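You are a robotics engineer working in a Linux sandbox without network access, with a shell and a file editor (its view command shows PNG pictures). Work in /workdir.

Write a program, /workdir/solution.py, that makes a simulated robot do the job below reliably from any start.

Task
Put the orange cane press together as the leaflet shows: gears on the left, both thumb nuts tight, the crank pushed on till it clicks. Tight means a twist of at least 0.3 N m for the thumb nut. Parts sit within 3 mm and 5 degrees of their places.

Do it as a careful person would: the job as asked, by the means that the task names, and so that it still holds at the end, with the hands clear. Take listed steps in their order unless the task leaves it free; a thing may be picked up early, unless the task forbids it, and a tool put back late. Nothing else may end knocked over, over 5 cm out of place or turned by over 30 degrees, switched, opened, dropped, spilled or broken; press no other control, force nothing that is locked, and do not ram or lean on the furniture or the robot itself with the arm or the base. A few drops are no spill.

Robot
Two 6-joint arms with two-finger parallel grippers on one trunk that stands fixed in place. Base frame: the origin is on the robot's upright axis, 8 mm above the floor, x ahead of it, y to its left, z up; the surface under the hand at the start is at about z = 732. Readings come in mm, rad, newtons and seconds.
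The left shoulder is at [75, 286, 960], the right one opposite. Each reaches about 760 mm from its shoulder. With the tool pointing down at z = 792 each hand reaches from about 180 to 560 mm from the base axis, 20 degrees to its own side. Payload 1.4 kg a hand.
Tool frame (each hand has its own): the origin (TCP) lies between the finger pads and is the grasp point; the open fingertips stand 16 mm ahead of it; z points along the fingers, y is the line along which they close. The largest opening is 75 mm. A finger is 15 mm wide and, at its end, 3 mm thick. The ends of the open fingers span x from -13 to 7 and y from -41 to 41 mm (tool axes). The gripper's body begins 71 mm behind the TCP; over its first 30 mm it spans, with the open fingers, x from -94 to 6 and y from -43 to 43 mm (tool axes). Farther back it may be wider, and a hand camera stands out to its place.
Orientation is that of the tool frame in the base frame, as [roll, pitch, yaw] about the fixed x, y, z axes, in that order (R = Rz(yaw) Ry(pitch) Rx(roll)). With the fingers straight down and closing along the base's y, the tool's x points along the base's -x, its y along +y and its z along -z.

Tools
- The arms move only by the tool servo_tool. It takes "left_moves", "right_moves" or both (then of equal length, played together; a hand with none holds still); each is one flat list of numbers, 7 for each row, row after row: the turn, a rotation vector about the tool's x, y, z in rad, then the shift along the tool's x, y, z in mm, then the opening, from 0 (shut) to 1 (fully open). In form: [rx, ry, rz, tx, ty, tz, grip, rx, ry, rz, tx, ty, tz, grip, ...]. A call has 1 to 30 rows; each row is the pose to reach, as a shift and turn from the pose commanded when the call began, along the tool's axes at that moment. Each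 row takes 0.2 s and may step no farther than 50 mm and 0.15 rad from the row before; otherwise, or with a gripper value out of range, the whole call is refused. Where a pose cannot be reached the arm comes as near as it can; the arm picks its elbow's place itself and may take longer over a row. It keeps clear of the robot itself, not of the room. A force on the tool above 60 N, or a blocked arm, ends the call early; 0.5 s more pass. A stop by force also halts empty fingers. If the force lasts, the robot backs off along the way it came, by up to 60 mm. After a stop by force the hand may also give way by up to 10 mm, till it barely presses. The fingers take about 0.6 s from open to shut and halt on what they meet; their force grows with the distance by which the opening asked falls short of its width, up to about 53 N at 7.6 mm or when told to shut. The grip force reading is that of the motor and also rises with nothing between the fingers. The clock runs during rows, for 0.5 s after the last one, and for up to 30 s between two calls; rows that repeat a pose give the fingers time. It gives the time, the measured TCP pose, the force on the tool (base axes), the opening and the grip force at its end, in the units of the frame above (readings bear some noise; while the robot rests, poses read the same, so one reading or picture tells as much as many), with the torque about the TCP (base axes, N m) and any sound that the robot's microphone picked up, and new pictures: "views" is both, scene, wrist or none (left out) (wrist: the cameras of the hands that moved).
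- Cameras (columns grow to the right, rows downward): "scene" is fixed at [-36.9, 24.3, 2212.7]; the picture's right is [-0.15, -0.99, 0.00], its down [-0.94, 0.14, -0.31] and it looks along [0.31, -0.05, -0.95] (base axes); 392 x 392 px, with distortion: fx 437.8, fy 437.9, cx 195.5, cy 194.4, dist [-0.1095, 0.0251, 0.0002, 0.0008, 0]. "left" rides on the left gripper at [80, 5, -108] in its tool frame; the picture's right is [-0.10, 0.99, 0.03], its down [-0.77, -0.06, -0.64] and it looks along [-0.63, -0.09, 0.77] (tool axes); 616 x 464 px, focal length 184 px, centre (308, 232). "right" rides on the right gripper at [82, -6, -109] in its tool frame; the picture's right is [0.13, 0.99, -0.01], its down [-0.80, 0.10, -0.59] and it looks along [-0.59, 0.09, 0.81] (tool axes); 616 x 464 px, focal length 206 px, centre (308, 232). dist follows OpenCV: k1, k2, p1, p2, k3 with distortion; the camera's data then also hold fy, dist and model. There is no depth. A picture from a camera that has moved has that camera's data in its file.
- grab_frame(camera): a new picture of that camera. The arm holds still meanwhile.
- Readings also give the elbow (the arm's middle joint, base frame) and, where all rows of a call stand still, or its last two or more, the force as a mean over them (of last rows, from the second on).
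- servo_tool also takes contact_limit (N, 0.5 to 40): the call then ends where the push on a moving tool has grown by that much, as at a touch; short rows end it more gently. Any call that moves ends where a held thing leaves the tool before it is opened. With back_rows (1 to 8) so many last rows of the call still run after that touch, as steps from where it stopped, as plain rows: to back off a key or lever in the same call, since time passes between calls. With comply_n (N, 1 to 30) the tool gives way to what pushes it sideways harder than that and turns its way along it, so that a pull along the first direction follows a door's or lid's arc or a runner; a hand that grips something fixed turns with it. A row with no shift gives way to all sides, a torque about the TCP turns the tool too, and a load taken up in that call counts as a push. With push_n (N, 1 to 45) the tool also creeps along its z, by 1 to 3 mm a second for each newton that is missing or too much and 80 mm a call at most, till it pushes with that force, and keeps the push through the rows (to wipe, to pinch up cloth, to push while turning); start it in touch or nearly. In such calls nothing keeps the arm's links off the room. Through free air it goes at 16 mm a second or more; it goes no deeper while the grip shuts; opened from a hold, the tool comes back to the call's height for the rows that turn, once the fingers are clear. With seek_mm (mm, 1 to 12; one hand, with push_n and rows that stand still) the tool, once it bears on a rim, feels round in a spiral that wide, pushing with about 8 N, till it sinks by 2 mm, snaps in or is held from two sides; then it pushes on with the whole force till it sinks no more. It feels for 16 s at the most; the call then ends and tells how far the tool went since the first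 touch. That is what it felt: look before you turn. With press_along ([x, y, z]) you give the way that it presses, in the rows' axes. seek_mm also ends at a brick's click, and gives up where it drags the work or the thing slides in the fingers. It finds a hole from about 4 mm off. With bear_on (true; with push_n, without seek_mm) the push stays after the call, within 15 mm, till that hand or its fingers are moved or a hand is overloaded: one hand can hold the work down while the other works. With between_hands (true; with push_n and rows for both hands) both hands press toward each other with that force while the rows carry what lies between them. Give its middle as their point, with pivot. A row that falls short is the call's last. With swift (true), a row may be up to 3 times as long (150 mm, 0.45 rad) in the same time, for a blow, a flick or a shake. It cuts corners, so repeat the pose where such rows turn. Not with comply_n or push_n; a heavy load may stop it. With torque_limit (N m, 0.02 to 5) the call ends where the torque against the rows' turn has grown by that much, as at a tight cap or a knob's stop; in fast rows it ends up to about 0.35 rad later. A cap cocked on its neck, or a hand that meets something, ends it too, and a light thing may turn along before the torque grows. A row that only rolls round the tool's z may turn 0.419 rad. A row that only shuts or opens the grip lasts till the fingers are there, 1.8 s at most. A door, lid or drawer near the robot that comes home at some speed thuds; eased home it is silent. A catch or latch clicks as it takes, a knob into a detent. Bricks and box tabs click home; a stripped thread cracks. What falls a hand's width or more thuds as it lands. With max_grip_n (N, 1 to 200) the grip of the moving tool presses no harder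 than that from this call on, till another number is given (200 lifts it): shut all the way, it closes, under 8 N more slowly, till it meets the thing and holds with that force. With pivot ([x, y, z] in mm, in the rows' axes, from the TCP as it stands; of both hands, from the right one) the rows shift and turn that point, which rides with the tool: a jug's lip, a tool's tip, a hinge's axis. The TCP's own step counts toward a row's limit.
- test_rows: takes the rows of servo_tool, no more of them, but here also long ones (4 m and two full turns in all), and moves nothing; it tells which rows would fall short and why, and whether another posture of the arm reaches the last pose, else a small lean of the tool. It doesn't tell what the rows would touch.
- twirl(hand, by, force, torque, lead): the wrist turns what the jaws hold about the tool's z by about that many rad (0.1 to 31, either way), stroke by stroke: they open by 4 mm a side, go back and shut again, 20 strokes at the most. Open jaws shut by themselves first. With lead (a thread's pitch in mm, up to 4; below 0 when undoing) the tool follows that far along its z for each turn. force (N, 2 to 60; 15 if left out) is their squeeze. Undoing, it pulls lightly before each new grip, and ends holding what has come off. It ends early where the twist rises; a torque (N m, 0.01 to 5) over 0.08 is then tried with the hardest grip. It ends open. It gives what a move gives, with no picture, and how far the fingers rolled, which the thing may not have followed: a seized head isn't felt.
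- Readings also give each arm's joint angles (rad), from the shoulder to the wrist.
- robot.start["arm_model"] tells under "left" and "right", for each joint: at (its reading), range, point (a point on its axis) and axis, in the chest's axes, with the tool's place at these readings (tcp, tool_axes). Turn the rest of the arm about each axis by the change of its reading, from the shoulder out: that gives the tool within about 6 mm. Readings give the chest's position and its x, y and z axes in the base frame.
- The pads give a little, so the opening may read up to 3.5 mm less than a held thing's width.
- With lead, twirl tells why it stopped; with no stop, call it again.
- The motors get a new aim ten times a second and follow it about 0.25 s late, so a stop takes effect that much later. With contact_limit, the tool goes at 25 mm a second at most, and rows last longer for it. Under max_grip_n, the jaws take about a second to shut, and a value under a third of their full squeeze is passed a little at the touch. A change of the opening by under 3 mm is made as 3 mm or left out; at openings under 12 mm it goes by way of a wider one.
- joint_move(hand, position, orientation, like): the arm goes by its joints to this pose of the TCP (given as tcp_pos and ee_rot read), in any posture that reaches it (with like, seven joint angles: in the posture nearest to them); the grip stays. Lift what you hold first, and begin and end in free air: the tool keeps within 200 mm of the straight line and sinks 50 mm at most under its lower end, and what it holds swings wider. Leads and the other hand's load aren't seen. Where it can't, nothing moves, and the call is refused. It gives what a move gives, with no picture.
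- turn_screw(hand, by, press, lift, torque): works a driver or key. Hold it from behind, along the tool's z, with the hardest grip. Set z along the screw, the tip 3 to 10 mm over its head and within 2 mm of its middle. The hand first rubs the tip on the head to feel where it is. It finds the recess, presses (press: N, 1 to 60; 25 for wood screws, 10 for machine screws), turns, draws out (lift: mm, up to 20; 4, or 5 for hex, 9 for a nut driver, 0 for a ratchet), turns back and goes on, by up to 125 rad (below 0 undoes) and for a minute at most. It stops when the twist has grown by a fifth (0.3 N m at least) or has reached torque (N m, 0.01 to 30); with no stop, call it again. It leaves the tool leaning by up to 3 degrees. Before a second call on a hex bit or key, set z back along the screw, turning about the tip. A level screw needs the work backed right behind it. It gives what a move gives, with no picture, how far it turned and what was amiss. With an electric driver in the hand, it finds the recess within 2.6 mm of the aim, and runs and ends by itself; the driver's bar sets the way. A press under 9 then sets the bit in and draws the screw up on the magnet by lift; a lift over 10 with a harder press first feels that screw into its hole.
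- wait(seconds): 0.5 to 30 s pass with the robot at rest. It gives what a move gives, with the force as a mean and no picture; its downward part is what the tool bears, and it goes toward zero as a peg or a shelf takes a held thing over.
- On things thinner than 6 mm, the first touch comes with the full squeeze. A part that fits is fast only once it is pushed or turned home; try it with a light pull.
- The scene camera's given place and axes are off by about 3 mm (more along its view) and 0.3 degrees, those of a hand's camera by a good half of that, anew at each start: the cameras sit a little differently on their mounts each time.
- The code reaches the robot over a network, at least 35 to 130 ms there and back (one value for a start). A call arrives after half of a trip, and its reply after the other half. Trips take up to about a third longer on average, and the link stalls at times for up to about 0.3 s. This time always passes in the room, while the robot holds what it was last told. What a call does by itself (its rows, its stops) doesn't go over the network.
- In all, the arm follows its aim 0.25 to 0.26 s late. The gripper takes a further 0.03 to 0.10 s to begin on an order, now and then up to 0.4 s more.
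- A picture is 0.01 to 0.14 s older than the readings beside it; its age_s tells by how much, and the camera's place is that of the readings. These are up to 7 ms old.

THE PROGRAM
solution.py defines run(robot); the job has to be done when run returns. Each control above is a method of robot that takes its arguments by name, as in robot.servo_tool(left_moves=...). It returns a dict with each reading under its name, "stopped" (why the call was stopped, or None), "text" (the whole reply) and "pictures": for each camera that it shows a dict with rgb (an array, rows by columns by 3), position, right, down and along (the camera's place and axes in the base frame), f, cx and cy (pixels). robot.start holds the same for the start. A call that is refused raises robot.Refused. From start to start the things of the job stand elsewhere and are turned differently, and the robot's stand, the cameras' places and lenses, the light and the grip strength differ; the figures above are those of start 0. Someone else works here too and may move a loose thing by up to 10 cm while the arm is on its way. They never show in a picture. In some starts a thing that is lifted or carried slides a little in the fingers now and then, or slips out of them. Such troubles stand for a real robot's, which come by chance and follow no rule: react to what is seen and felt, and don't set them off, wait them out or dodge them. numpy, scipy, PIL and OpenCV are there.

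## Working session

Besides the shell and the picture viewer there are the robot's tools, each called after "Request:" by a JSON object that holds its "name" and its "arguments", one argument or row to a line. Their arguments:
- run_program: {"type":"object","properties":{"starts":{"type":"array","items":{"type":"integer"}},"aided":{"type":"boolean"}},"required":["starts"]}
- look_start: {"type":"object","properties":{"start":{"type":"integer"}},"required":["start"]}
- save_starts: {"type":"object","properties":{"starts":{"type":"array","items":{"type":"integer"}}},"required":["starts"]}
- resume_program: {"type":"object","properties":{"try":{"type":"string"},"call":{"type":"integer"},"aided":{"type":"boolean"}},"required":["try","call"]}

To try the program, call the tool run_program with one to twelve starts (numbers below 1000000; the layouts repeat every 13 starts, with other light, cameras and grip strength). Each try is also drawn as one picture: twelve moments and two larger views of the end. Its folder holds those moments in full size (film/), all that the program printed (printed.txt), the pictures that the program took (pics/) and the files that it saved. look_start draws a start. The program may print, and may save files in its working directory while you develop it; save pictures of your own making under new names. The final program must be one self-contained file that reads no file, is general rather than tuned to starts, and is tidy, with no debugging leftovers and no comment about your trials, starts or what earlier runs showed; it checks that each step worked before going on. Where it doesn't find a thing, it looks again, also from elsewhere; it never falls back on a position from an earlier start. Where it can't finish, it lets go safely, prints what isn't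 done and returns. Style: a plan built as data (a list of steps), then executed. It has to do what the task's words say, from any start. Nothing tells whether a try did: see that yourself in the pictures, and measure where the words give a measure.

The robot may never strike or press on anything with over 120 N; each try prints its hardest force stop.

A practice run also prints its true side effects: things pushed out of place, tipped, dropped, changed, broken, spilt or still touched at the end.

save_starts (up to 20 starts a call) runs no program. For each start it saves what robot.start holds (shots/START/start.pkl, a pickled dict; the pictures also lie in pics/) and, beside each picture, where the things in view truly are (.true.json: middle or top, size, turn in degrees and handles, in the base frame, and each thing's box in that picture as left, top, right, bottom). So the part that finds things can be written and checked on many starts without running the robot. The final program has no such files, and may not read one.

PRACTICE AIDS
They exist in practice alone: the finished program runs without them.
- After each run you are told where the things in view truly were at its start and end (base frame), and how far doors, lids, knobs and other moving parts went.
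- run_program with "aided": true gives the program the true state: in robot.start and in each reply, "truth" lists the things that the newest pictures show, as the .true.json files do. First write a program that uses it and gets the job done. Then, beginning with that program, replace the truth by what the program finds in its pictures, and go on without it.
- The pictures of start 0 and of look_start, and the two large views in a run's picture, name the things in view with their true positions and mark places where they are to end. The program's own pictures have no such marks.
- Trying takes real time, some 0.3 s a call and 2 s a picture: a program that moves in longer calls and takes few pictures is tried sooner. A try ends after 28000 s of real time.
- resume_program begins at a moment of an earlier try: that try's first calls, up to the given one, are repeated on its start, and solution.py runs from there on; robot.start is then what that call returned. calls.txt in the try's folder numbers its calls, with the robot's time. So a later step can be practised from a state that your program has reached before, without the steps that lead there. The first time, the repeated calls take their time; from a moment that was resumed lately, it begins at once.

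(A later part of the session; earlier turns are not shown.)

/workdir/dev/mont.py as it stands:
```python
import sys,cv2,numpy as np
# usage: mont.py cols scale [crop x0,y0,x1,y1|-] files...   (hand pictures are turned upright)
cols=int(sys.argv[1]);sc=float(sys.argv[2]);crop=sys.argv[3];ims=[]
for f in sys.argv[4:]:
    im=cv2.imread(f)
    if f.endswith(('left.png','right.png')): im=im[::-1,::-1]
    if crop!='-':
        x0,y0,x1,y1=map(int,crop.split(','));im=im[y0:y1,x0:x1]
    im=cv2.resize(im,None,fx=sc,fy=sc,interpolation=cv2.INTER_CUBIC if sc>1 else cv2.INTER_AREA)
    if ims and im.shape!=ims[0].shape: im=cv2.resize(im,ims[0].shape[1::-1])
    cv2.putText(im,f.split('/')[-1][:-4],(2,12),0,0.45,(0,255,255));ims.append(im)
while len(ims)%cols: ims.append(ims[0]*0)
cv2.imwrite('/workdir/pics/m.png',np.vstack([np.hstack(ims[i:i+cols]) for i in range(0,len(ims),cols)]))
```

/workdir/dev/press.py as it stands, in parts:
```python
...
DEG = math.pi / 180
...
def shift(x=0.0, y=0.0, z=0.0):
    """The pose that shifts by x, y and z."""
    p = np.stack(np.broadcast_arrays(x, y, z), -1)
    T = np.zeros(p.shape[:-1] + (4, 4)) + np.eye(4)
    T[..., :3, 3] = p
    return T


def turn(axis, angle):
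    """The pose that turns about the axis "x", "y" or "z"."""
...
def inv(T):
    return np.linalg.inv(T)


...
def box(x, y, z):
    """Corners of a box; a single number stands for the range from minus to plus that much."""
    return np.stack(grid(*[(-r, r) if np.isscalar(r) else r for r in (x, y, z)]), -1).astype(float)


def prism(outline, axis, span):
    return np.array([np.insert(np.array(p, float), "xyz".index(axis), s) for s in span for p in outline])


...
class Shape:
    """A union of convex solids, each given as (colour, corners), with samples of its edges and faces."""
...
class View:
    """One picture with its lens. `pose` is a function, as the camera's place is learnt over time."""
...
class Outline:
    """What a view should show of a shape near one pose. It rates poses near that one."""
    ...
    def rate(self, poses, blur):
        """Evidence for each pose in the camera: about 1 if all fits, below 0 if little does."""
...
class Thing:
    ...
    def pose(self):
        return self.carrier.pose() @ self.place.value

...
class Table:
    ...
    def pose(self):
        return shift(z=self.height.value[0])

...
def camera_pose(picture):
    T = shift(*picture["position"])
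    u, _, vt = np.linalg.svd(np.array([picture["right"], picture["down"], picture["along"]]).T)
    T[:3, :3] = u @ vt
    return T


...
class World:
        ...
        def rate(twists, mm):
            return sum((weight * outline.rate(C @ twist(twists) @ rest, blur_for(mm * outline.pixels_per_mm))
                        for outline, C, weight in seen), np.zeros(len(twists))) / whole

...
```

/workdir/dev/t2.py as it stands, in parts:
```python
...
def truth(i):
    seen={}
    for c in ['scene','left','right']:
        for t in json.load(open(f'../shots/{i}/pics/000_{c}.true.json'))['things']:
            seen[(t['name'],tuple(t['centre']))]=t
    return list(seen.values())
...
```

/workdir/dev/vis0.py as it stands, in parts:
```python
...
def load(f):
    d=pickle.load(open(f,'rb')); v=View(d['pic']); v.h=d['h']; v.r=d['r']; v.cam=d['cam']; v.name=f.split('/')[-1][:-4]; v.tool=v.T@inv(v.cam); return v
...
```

View /workdir/pics/m.png

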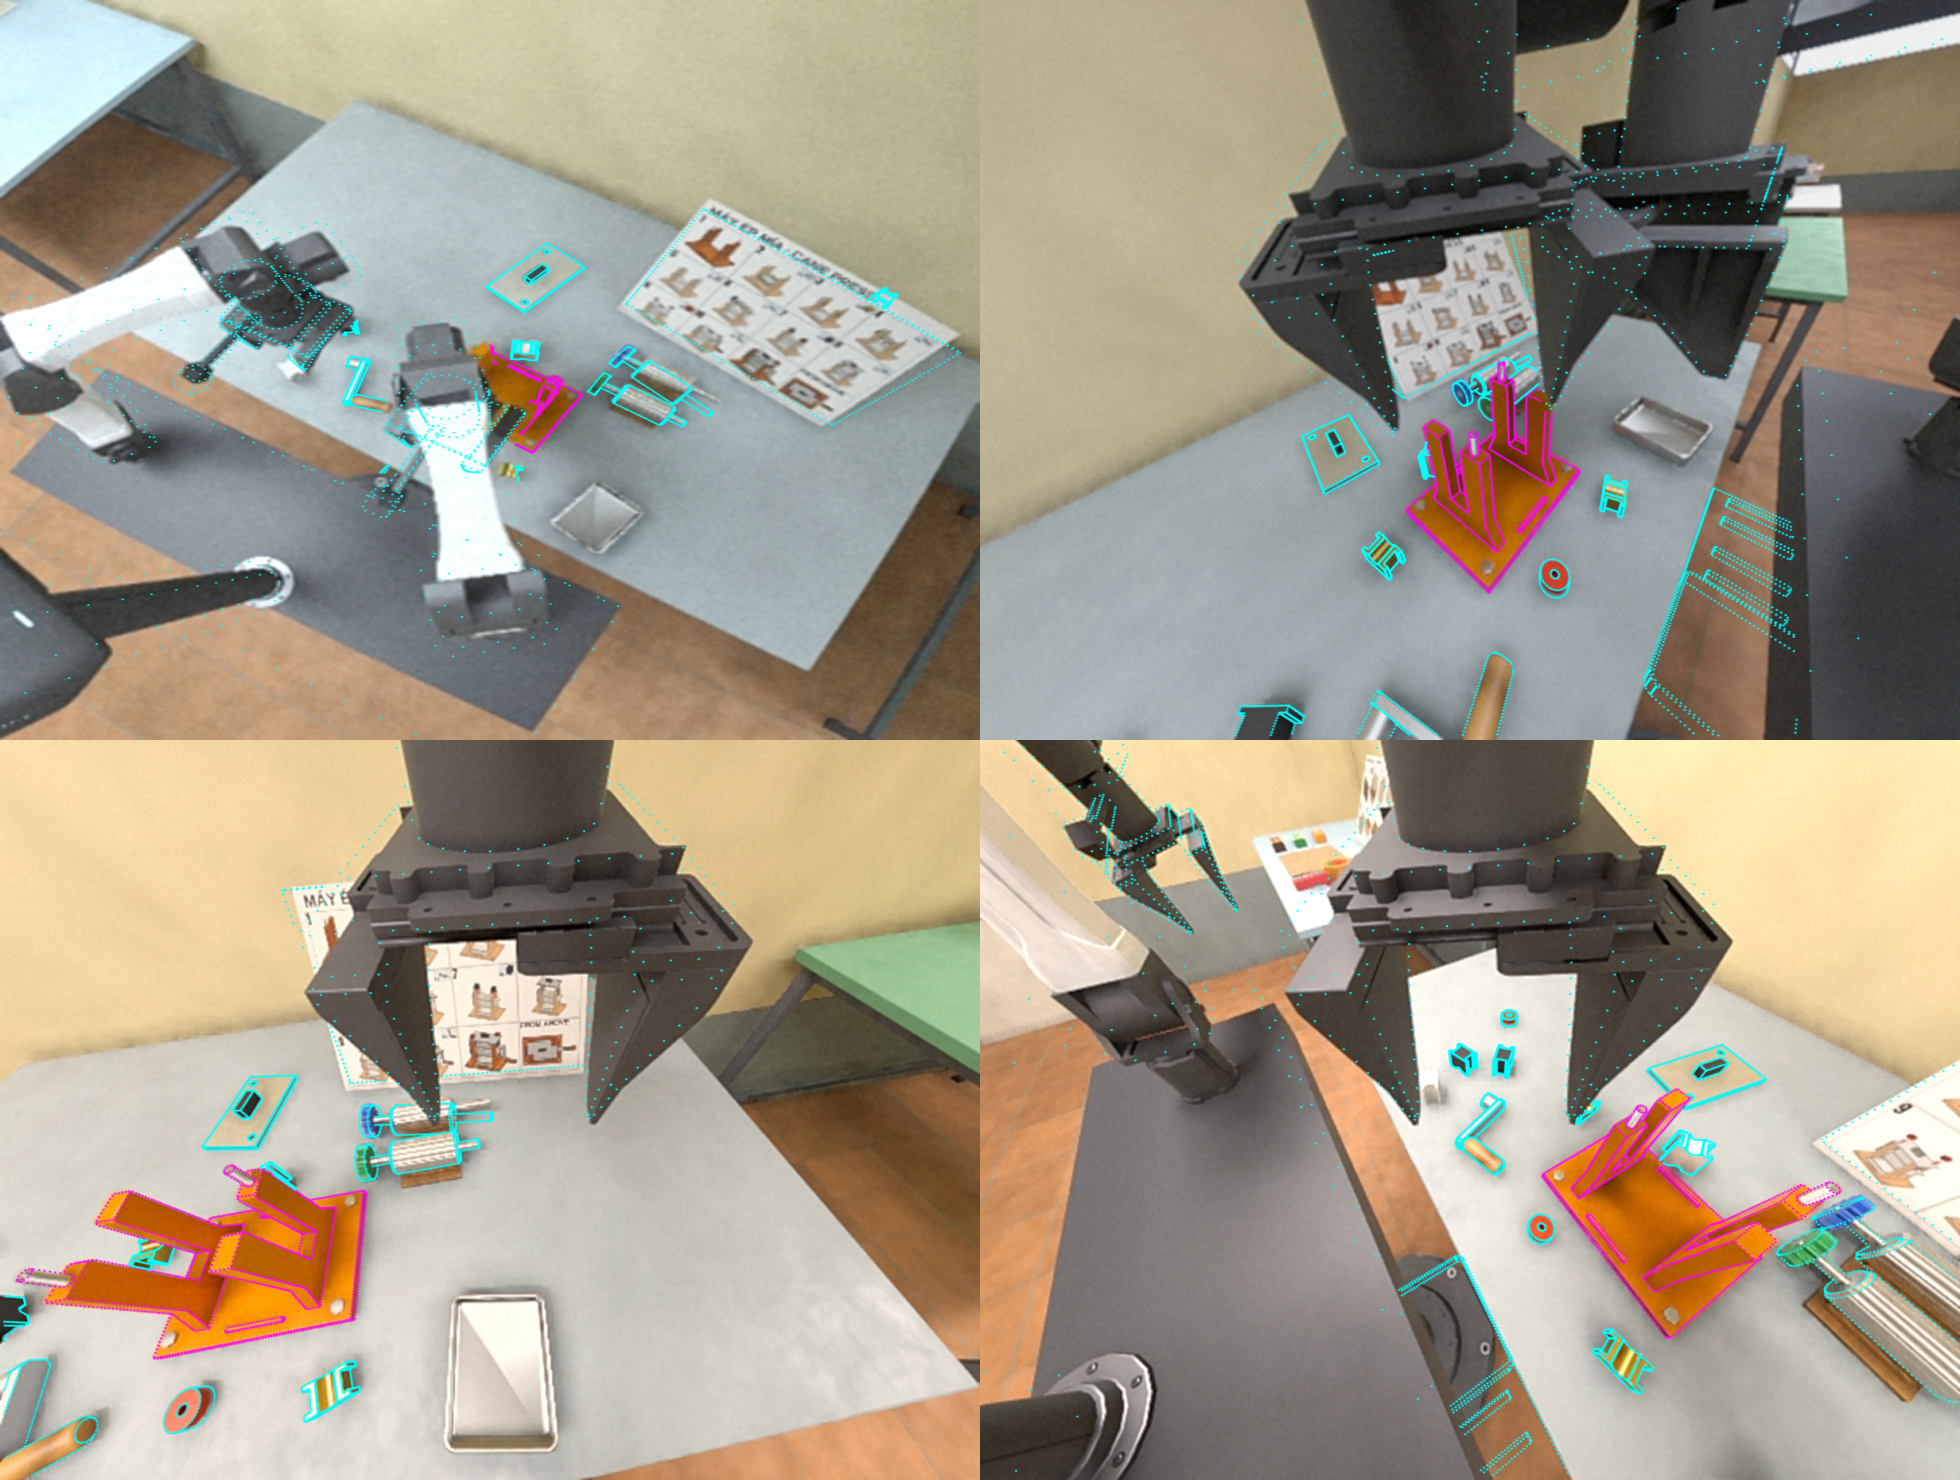

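```bash
cd /workdir/dev; cat > sh0.py <<'EOF'
from dv import *
import t2
V=[]
for f in sorted(glob.glob('../runs/014_*/S.pkl')):
    D=pickle.load(open(f,'rb')); p=D['L'][0]['pic']; T=camera_pose(p); v=View(p,lambda T=T:T,[],None)
    lf=[t for t in t2.truth(int(f[-9:-6])%13) if 'leaflet' in t['name']]
    v.L=shift(*lf[0]['centre'][:2],lf[0]['foot_top_z'][0])@turn('z',(lf[0]['yaw']+90)*DEG) if lf else None; V.append(v)
def val(sh,get,blur):
    s=0
    for v in V:
        if get(v) is not None: C=inv(v.pose())@get(v); s+=Outline(v,sh,C,(),300).rate(C[None],blur)[0]
    return s
def opt(make,p,get):
    p=np.array(p,float)
    for st,bl in ((16,4),(8,4),(8,2),(4,2),(2,1),(1,1)):
        b=val(make(*p),get,bl)
        for rep in range(3):
            for k in range(len(p)):
                for d in(-st,st):
                    q=p.copy();q[k]+=d; c=val(make(*q),get,bl)
                    if c>b:b,p=c,q
    print(p,b)
opt(lambda a,b,w,z0,z1:Shape([('steel',box((a,b),w,(z0,z1)))],15),[-150,140,430,830,880],lambda v:np.eye(4))
opt(lambda a,b,h,z:Shape([('steel',prism([(a,z),(a+2,z),(b+2,h),(b,h)],'y',(-210,210)))],10),[-96,30,265,3],lambda v:v.L)
EOF
python3 sh0.py; python3 mont.py 3 0.8 - ../runs/014_start134/pics/01[48]_left.png ../runs/014_start140/pics/008_scene.png 2>&1 | tail -1; ls ../runs/014_start134/pics | grep left.png | tr '\n' ' '
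```

```text
TypeError: 'NoneType' object is not subscriptable
000_left.png 009_left.png 013_left.png 017_left.png 020_left.png Traceback (most recent call last):
  File "/workdir/dev/sh0.py", line 23, in <module>
    opt(lambda a,b,w,z0,z1:Shape([('steel',box((a,b),w,(z0,z1)))],15),[-150,140,430,830,880],lambda v:np.eye(4))
    ~~~^^^^^^^^^^^^^^^^^^^^^^^^^^^^^^^^^^^^^^^^^^^^^^^^^^^^^^^^^^^^^^^^^^^^^^^^^^^^^^^^^^^^^^^^^^^^^^^^^^^^^^^^^
  File "/workdir/dev/sh0.py", line 20, in opt
    q=p.copy();q[k]+=d; c=val(make(*q),get,bl)
                              ~~~~^^^^
  File "/workdir/dev/sh0.py", line 23, in <lambda>
    opt(lambda a,b,w,z0,z1:Shape([('steel',box((a,b),w,(z0,z1)))],15),[-150,140,430,830,880],lambda v:np.eye(4))
                           ~~~~~^^^^^^^^^^^^^^^^^^^^^^^^^^^^^^^^^^^^^
  File "/workdir/dev/press.py", line 196, in __init__
    self.hulls = [ConvexHull(corners) for _, corners in solids]
                  ~~~~~~~~~~^^^^^^^^^
  File "scipy/spatial/_qhull.pyx", line 2492, in scipy.spatial._qhull.ConvexHull.__init__
  File "scipy/spatial/_qhull.pyx", line 356, in scipy.spatial._qhull._Qhull.__init__
scipy.spatial._qhull.QhullError: QH6154 Qhull precision error: Initial simplex is flat (facet 1 is coplanar with the interior point)

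While executing:  | qhull i Qt
Options selected for Qhull 2020.2.r 2020/08/31:
  run-id 290881301  incidence  Qtriangulate  _pre-merge  _zero-centrum
  _max-width 8.7e+02  Error-roundoff 1.2e-12  _one-merge 8.2e-12
  _near-inside 4.1e-11  Visible-distance 2.3e-12  U-max-coplanar 2.3e-12
  Width-outside 4.7e-12  _wide-facet 1.4e-11  _maxoutside 9.3e-12

precision problems (corrected unless 'Q0' or an error)
      2 degenerate hyperplanes recomputed with gaussian elimination
      2 nearly singular or axis-parallel hyperplanes
      2 zero divisors during back substitute
      3 zero divisors during gaussian elimination

The input to qhull appears to be less than 3 dimensional, or a
computation has overflowed.

Qhull could not construct a clearly convex simplex from points:
- p1(v4): -1.3e+02 -4.3e+02 8.6e+02
- p2(v3): -1.3e+02 4.3e+02 8.6e+02
- p4(v2): 1.6e+02 -4.3e+02 8.6e+02
- p0(v1): -1.3e+02 -4.3e+02 8.6e+02

The center point is coplanar with a facet, or a vertex is coplanar
with a neighboring facet.  The maximum round off error for
computing distances is 1.2e-12.  The center point, facets and distances
to the center point are as follows:

center point      -60     -217      856

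facet p2 p4 p0 distance=    0
facet p1 p4 p0 distance= -2.2e+02
facet p1 p2 p0 distance=  -74
facet p1 p2 p4 distance=    0

These points either have a maximum or minimum x-coordinate, or
they maximize the determinant for k coordinates.  Trial points
are first selected from points that maximize a coordinate.

The min and max coordinates for each dimension are:
  0:      -134       162  difference=  296
  1:      -434       434  difference=  868
  2:       856       856  difference=    0

If the input should be full dimensional, you have several options that
may determine an initial simplex:
  - use 'QJ'  to joggle the input and make it full dimensional
  - use 'QbB' to scale the points to the unit cube
  - use 'QR0' to randomly rotate the input for different maximum points
  - use 'Qs'  to search all points for the initial simplex
  - use 'En'  to specify a maximum roundoff error less than 1.2e-12.
  - trace execution with 'T3' to see the determinant for each point.

If the input is lower dimensional:
  - use 'QJ' to joggle the input and make it full dimensional
  - use 'Qbk:0Bk:0' to delete coordinate k from the input.  You should
    pick the coordinate with the least range.  The hull will have the
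    correct topology.
  - determine the flat containing the points, rotate the points
    into a coordinate plane, and delete the other coordinates.
  - add one or more points to make the input full dimensional.
```

View /workdir/pics/m.png

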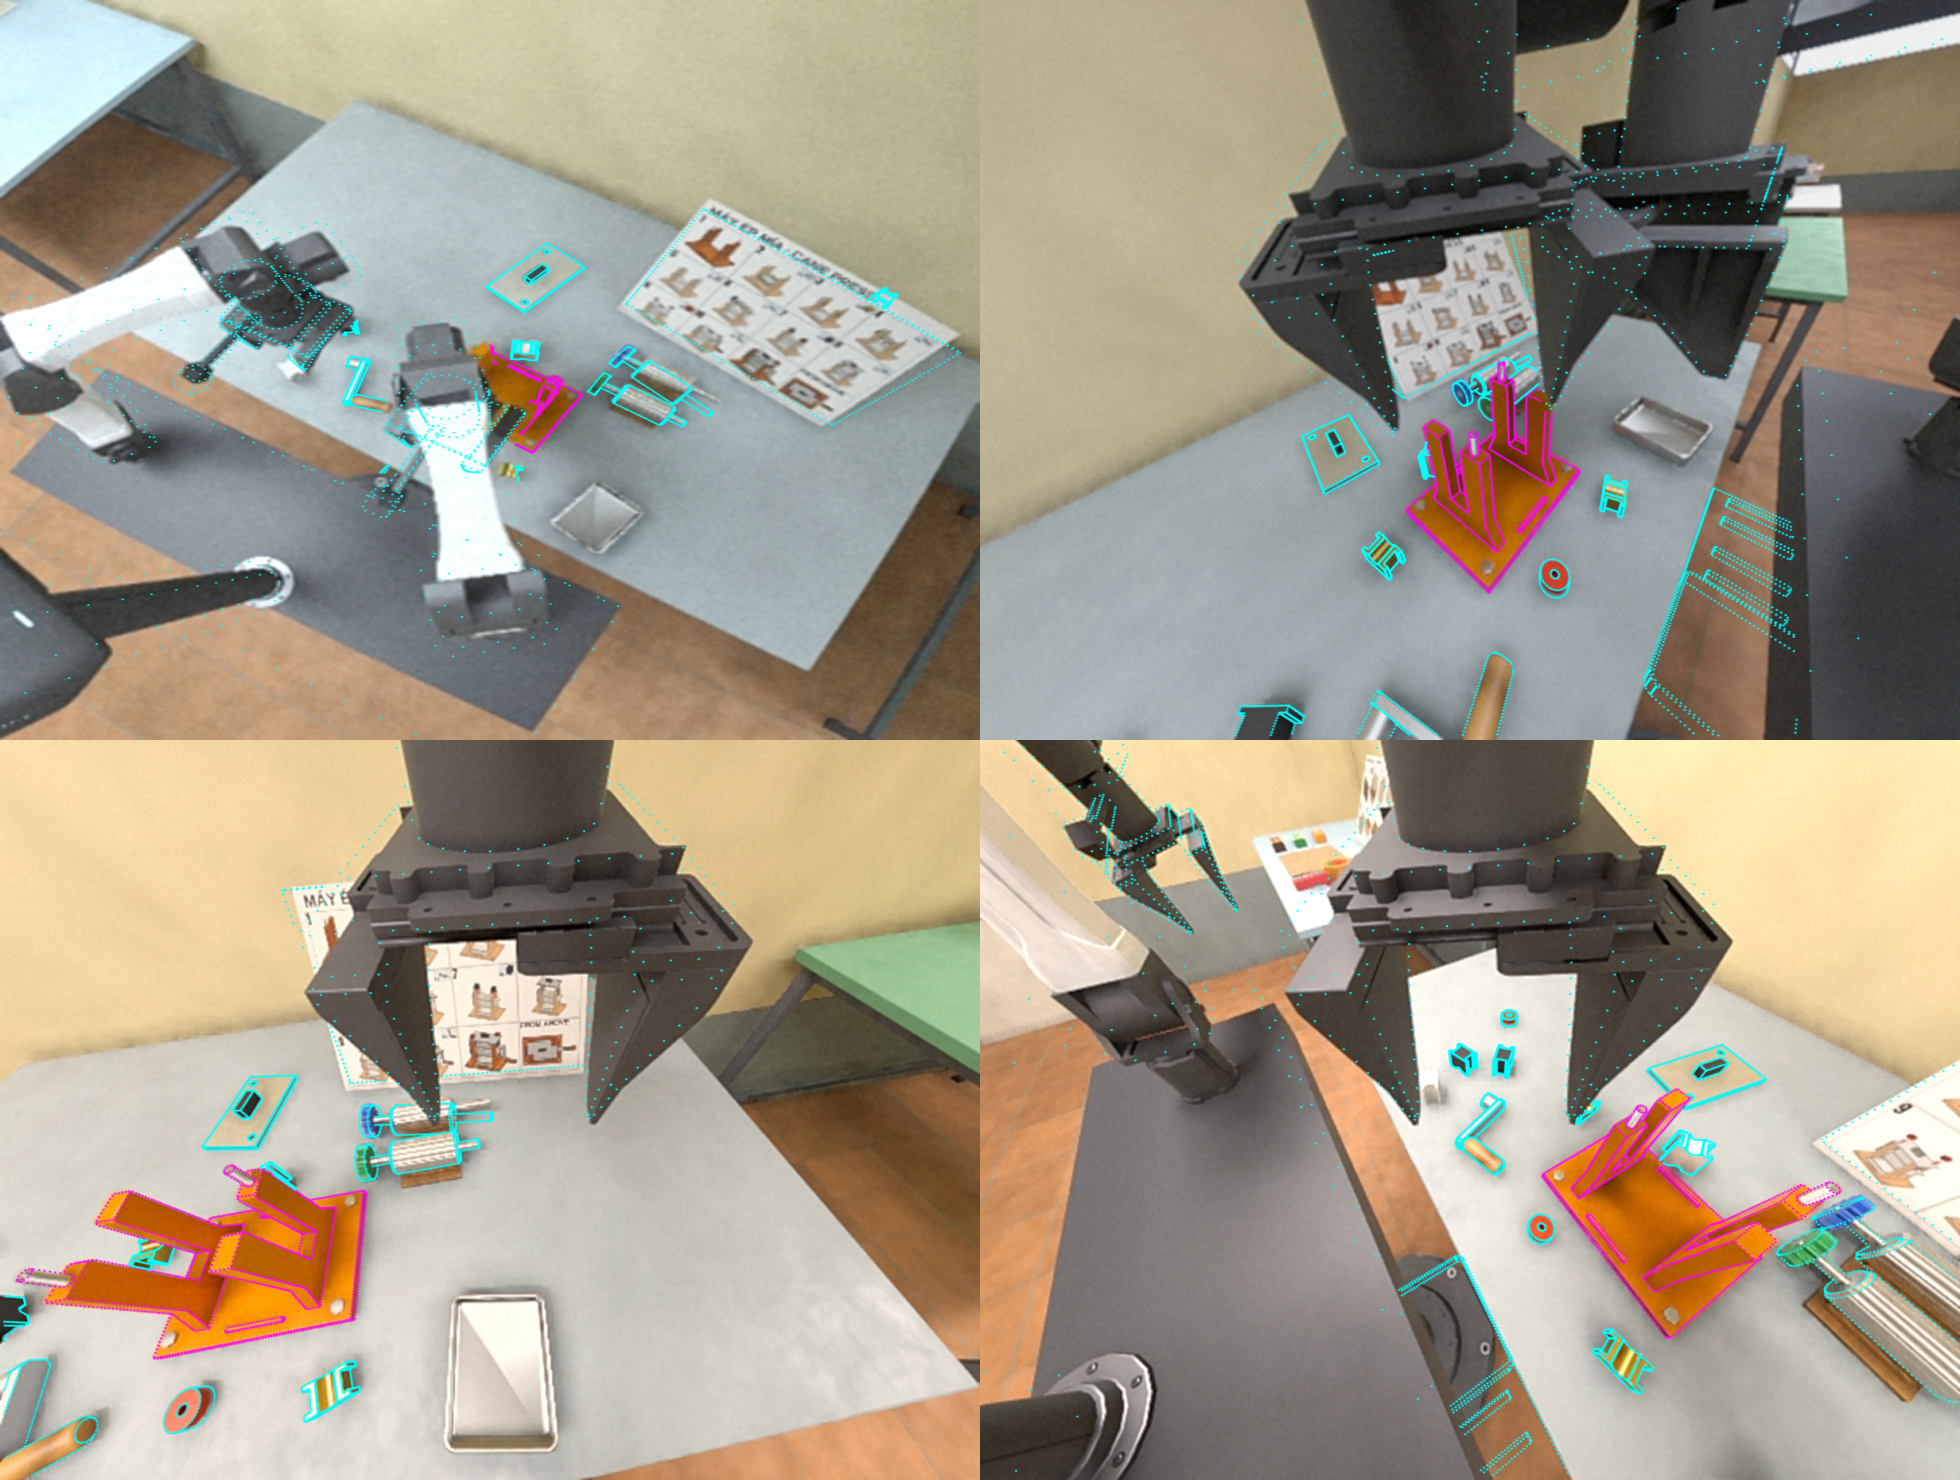

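```bash
cd /workdir && ls -la . src dev && wc -l src/*.py && cat dev/build.py && cat src/p1_geometry.py
```

```text
.:
total 36
drwxr-xr-x  8 agent agent 4096 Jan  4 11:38 .
drwxr-xr-x 22 root  root  4096 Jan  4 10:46 ..
drwxr-xr-x  3 agent agent 4096 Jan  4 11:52 dev
drwxr-xr-x  2 agent agent 4096 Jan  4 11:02 pics
drwxr-xr-x 30 agent agent 4096 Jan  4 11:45 runs
drwxr-xr-x 33 agent agent 4096 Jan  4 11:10 shots
-rw-r--r--  1 agent agent  967 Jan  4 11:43 solution.py
drwxr-xr-x  2 agent agent 4096 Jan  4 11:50 src
drwxr-xr-x  3 agent agent 4096 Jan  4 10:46 start0

dev:
total 168
drwxr-xr-x 3 agent agent  4096 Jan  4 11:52 .
drwxr-xr-x 8 agent agent  4096 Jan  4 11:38 ..
drwxr-xr-x 2 agent agent  4096 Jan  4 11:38 __pycache__
-rw-r--r-- 1 agent agent  1278 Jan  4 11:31 be0.py
-rw-r--r-- 1 agent agent   130 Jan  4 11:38 build.py
-rw-r--r-- 1 agent agent  1512 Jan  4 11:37 c1.py
-rw-r--r-- 1 agent agent  1273 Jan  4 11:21 cal0.py
-rw-r--r-- 1 agent agent   526 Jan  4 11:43 crop0.py
-rw-r--r-- 1 agent agent  1812 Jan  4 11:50 dv.py
-rw-r--r-- 1 agent agent  2152 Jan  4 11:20 fr0.py
-rw-r--r-- 1 agent agent 18162 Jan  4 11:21 fr1.pkl
-rw-r--r-- 1 agent agent  1420 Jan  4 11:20 fr1.py
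-rw-r--r-- 1 agent agent  1438 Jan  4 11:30 gr0.py
-rw-r--r-- 1 agent agent   740 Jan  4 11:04 k0.py
-rw-r--r-- 1 agent agent  5521 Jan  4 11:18 kin0.py
-rw-r--r-- 1 agent agent   782 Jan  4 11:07 mont.py
-rw-r--r-- 1 agent agent  3219 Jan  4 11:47 pa0.py
-rw-r--r-- 1 agent agent 46151 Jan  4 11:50 press.py
-rw-r--r-- 1 agent agent  1116 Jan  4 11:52 sh0.py
-rw-r--r-- 1 agent agent  1799 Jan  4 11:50 sv.py
-rw-r--r-- 1 agent agent   558 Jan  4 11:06 t1.py
-rw-r--r-- 1 agent agent  1488 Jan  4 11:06 t2.py
-rw-r--r-- 1 agent agent  8485 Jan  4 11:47 vis0.py
-rw-r--r-- 1 agent agent   859 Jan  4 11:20 zoom.py

src:
total 60
drwxr-xr-x 2 agent agent  4096 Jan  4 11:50 .
drwxr-xr-x 8 agent agent  4096 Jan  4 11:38 ..
-rw-r--r-- 1 agent agent  5967 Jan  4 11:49 p1_geometry.py
-rw-r--r-- 1 agent agent 10904 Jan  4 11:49 p2_shapes.py
-rw-r--r-- 1 agent agent 11259 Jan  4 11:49 p3_vision.py
-rw-r--r-- 1 agent agent  2233 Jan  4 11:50 p4_things.py
-rw-r--r-- 1 agent agent  7729 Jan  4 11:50 p5_filter.py
-rw-r--r-- 1 agent agent  8049 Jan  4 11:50 p6_world.py
  170 src/p1_geometry.py
  207 src/p2_shapes.py
  205 src/p3_vision.py
   40 src/p4_things.py
  190 src/p5_filter.py
  152 src/p6_world.py
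  964 total
import glob
open('/workdir/dev/press.py','w').write('\n\n'.join(open(f).read() for f in sorted(glob.glob('/workdir/src/p*.py'))))
"""Puts the cane press together with two soft arms.

Every thing is a small solid model. One Kalman filter fits these models to the edges in the
pictures and so learns where the things are and how far the arms' readings are off. A planner
picks hand and grip for each part, and the steps of PLAN (at the end) are carried out and checked.
Lengths are in mm and angles in rad. Poses are 4 x 4 matrices, single or stacked.
"""
import functools
import itertools
import math
from dataclasses import dataclass, field

import cv2
import numpy as np
from scipy.spatial import ConvexHull
from scipy.spatial.transform import Rotation

cv2.setNumThreads(1)

# ------------------------------------------------------------------------------------- geometry

DEG = math.pi / 180
X, Y, Z = np.eye(3)


def norm(v):
    return np.linalg.norm(v, axis=-1)


def unit(v):
    return v / np.maximum(norm(v), 1e-9)[..., None]


def shift(x=0.0, y=0.0, z=0.0):
    """The pose that shifts by x, y and z."""
    p = np.stack(np.broadcast_arrays(x, y, z), -1)
    T = np.zeros(p.shape[:-1] + (4, 4)) + np.eye(4)
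    T[..., :3, 3] = p
    return T


def turn(axis, angle):
    """The pose that turns about the axis "x", "y" or "z"."""
    i, j = {"x": (1, 2), "y": (2, 0), "z": (0, 1)}[axis]
    T = np.zeros(np.shape(angle) + (4, 4)) + np.eye(4)
    T[..., i, i] = T[..., j, j] = np.cos(angle)
    T[..., j, i] = np.sin(angle)
    T[..., i, j] = -T[..., j, i]
    return T


def twist(v):
    """The pose with the shift v[:3] and the rotation vector v[3:]."""
    v = np.asarray(v, float)
    T = shift(v[..., 0], v[..., 1], v[..., 2])
    T[..., :3, :3] = Rotation.from_rotvec(v[..., 3:]).as_matrix()
    return T


def scaling(s):
    return np.diag([s, s, s, 1.0])


def untwist(T):
    return np.concatenate([T[..., :3, 3], Rotation.from_matrix(T[..., :3, :3]).as_rotvec()], -1)


def inv(T):
    return np.linalg.inv(T)


def apply(T, points):
    return np.asarray(points) @ np.swapaxes(T[..., :3, :3], -1, -2) + T[..., None, :3, 3]


def origin(T):
    return T[..., :3, 3]


def heading(T):
    return math.atan2(T[1, 0], T[0, 0])


def difference(A, B):
    """Shift and rotation vector, in base axes, that lead from pose B to pose A."""
    spin = Rotation.from_matrix(A[..., :3, :3] @ np.swapaxes(B[..., :3, :3], -1, -2)).as_rotvec()
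    return np.concatenate([origin(A) - origin(B), spin], -1)


def displaced(T, v):
    """Pose T, shifted by v[:3] and turned about its own origin by v[3:], in base axes."""
    return shift(*origin(T)) @ twist(v) @ shift(*-origin(T)) @ T


def between(A, B, mm, rad=0.08):
    """Poses on the straight way from A (left out) to B, with steps no longer than given."""
    d = difference(B, A)
    n = max(1, math.ceil(norm(d[:3]) / mm), math.ceil(norm(d[3:]) / rad))
    return np.array([displaced(A, d * k / n) for k in range(1, n + 1)])


def grid(*axes):
    """All combinations of the values, one array for each axis."""
    return [a.ravel() for a in np.meshgrid(*axes, indexing="ij")]


# ----------------------------------------------------------------------------------- kinematics

SIDES = {"left": -1, "right": 1}
JOINT_LOW = np.array([-2.58, -1.535, 0.035, -1.535, 0.035, -2.059])
JOINT_HIGH = np.array([3.01, 2.059, 3.054, 1.535, 3.106, 2.059])
UPPER_ARM, FOREARM, ELBOW_OFFSET, WRIST, HAND, HAND_OFFSET = 264, 245, 60, 74, 166.3, 44
FLANGE_TO_TOOL = shift(HAND, 0, -HAND_OFFSET) @ turn("y", math.pi / 2)
POINTING_DOWN = turn("y", math.pi)


def arm_base(side):
    return np.array([60.0, -300.0 * SIDES[side], 960.0])


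def links(side, q):
    """Frames of shoulder, elbow, both wrist joints and tool at the joint angles q."""
    s = SIDES[side]
    q = np.moveaxis(q, -1, 0)
    shoulder = shift(*arm_base(side)) @ turn("z", s * q[0]) @ shift(20) @ turn("y", q[1])
    elbow = shoulder @ shift(z=UPPER_ARM) @ turn("y", q[2] - math.pi / 2)
    pitch = elbow @ shift(FOREARM, 0, ELBOW_OFFSET) @ turn("y", q[3])
    yaw = pitch @ shift(WRIST) @ turn("z", s * (math.pi / 2 - q[4]))
    return shoulder, elbow, pitch, yaw, yaw @ turn("x", s * q[5]) @ FLANGE_TO_TOOL


def forward(side, q):
    return links(side, q)[-1]


def inverse(side, T):
    """Joint angles for the tool pose T; out of reach, the elbow's angle lies below its range."""
    s = SIDES[side]
    w = origin(T) - HAND_OFFSET * T[..., :3, 0] - HAND * T[..., :3, 2] - arm_base(side)
    swing = np.arctan2(w[..., 1], w[..., 0])
    R = turn("z", -swing) @ T
    yaw = np.arcsin(np.clip(R[..., 1, 2], -1, 1))
    pitch = np.arctan2(-R[..., 2, 2], R[..., 0, 2])
    out = np.hypot(w[..., 0], w[..., 1]) - 20 - WRIST * np.cos(pitch)
    up = w[..., 2] + WRIST * np.sin(pitch)
    fore = math.hypot(FOREARM, ELBOW_OFFSET)
    c = (out**2 + up**2 - UPPER_ARM**2 - fore**2) / (2 * UPPER_ARM * fore)
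    bend = np.arccos(np.clip(c, -1, 1))
    q1 = np.arctan2(out, up) - np.arctan2(fore * np.sin(bend), UPPER_ARM + fore * np.cos(bend))
    q2 = np.where(c < 1, bend + math.atan2(ELBOW_OFFSET, FOREARM), 1 - c)
    M = turn("z", -yaw) @ turn("y", -pitch) @ R @ turn("y", -math.pi / 2)
    roll = np.arctan2(M[..., 2, 1], M[..., 1, 1])
    return np.stack([s * swing, q1, q2, pitch - q1 - q2 + math.pi / 2, math.pi / 2 - s * yaw, s * roll], -1)


def leeway(q):
    """How far the joints are from their stops, or the arm from being stretched out."""
    stretched = (q[..., 2] - math.atan2(ELBOW_OFFSET, FOREARM)) / 3
    return np.minimum(np.minimum(q - JOINT_LOW, JOINT_HIGH - q).min(-1), stretched)


def jacobian(side, q, point=np.eye(4)):
    """Motion of a frame that rides with the tool (mm and rad, base axes) for each joint's turn."""
    T = forward(side, q + 1e-5 * np.eye(7, 6)) @ point
    return difference(T[:6], T[6]).T / 1e-5


def tool_pose(point, azimuth, tilt, roll=0.0):
    """The tool at a point, leaning from straight down by tilt towards the azimuth."""
    return shift(*point) @ turn("z", azimuth) @ turn("y", -tilt) @ POINTING_DOWN @ turn("z", roll)
```

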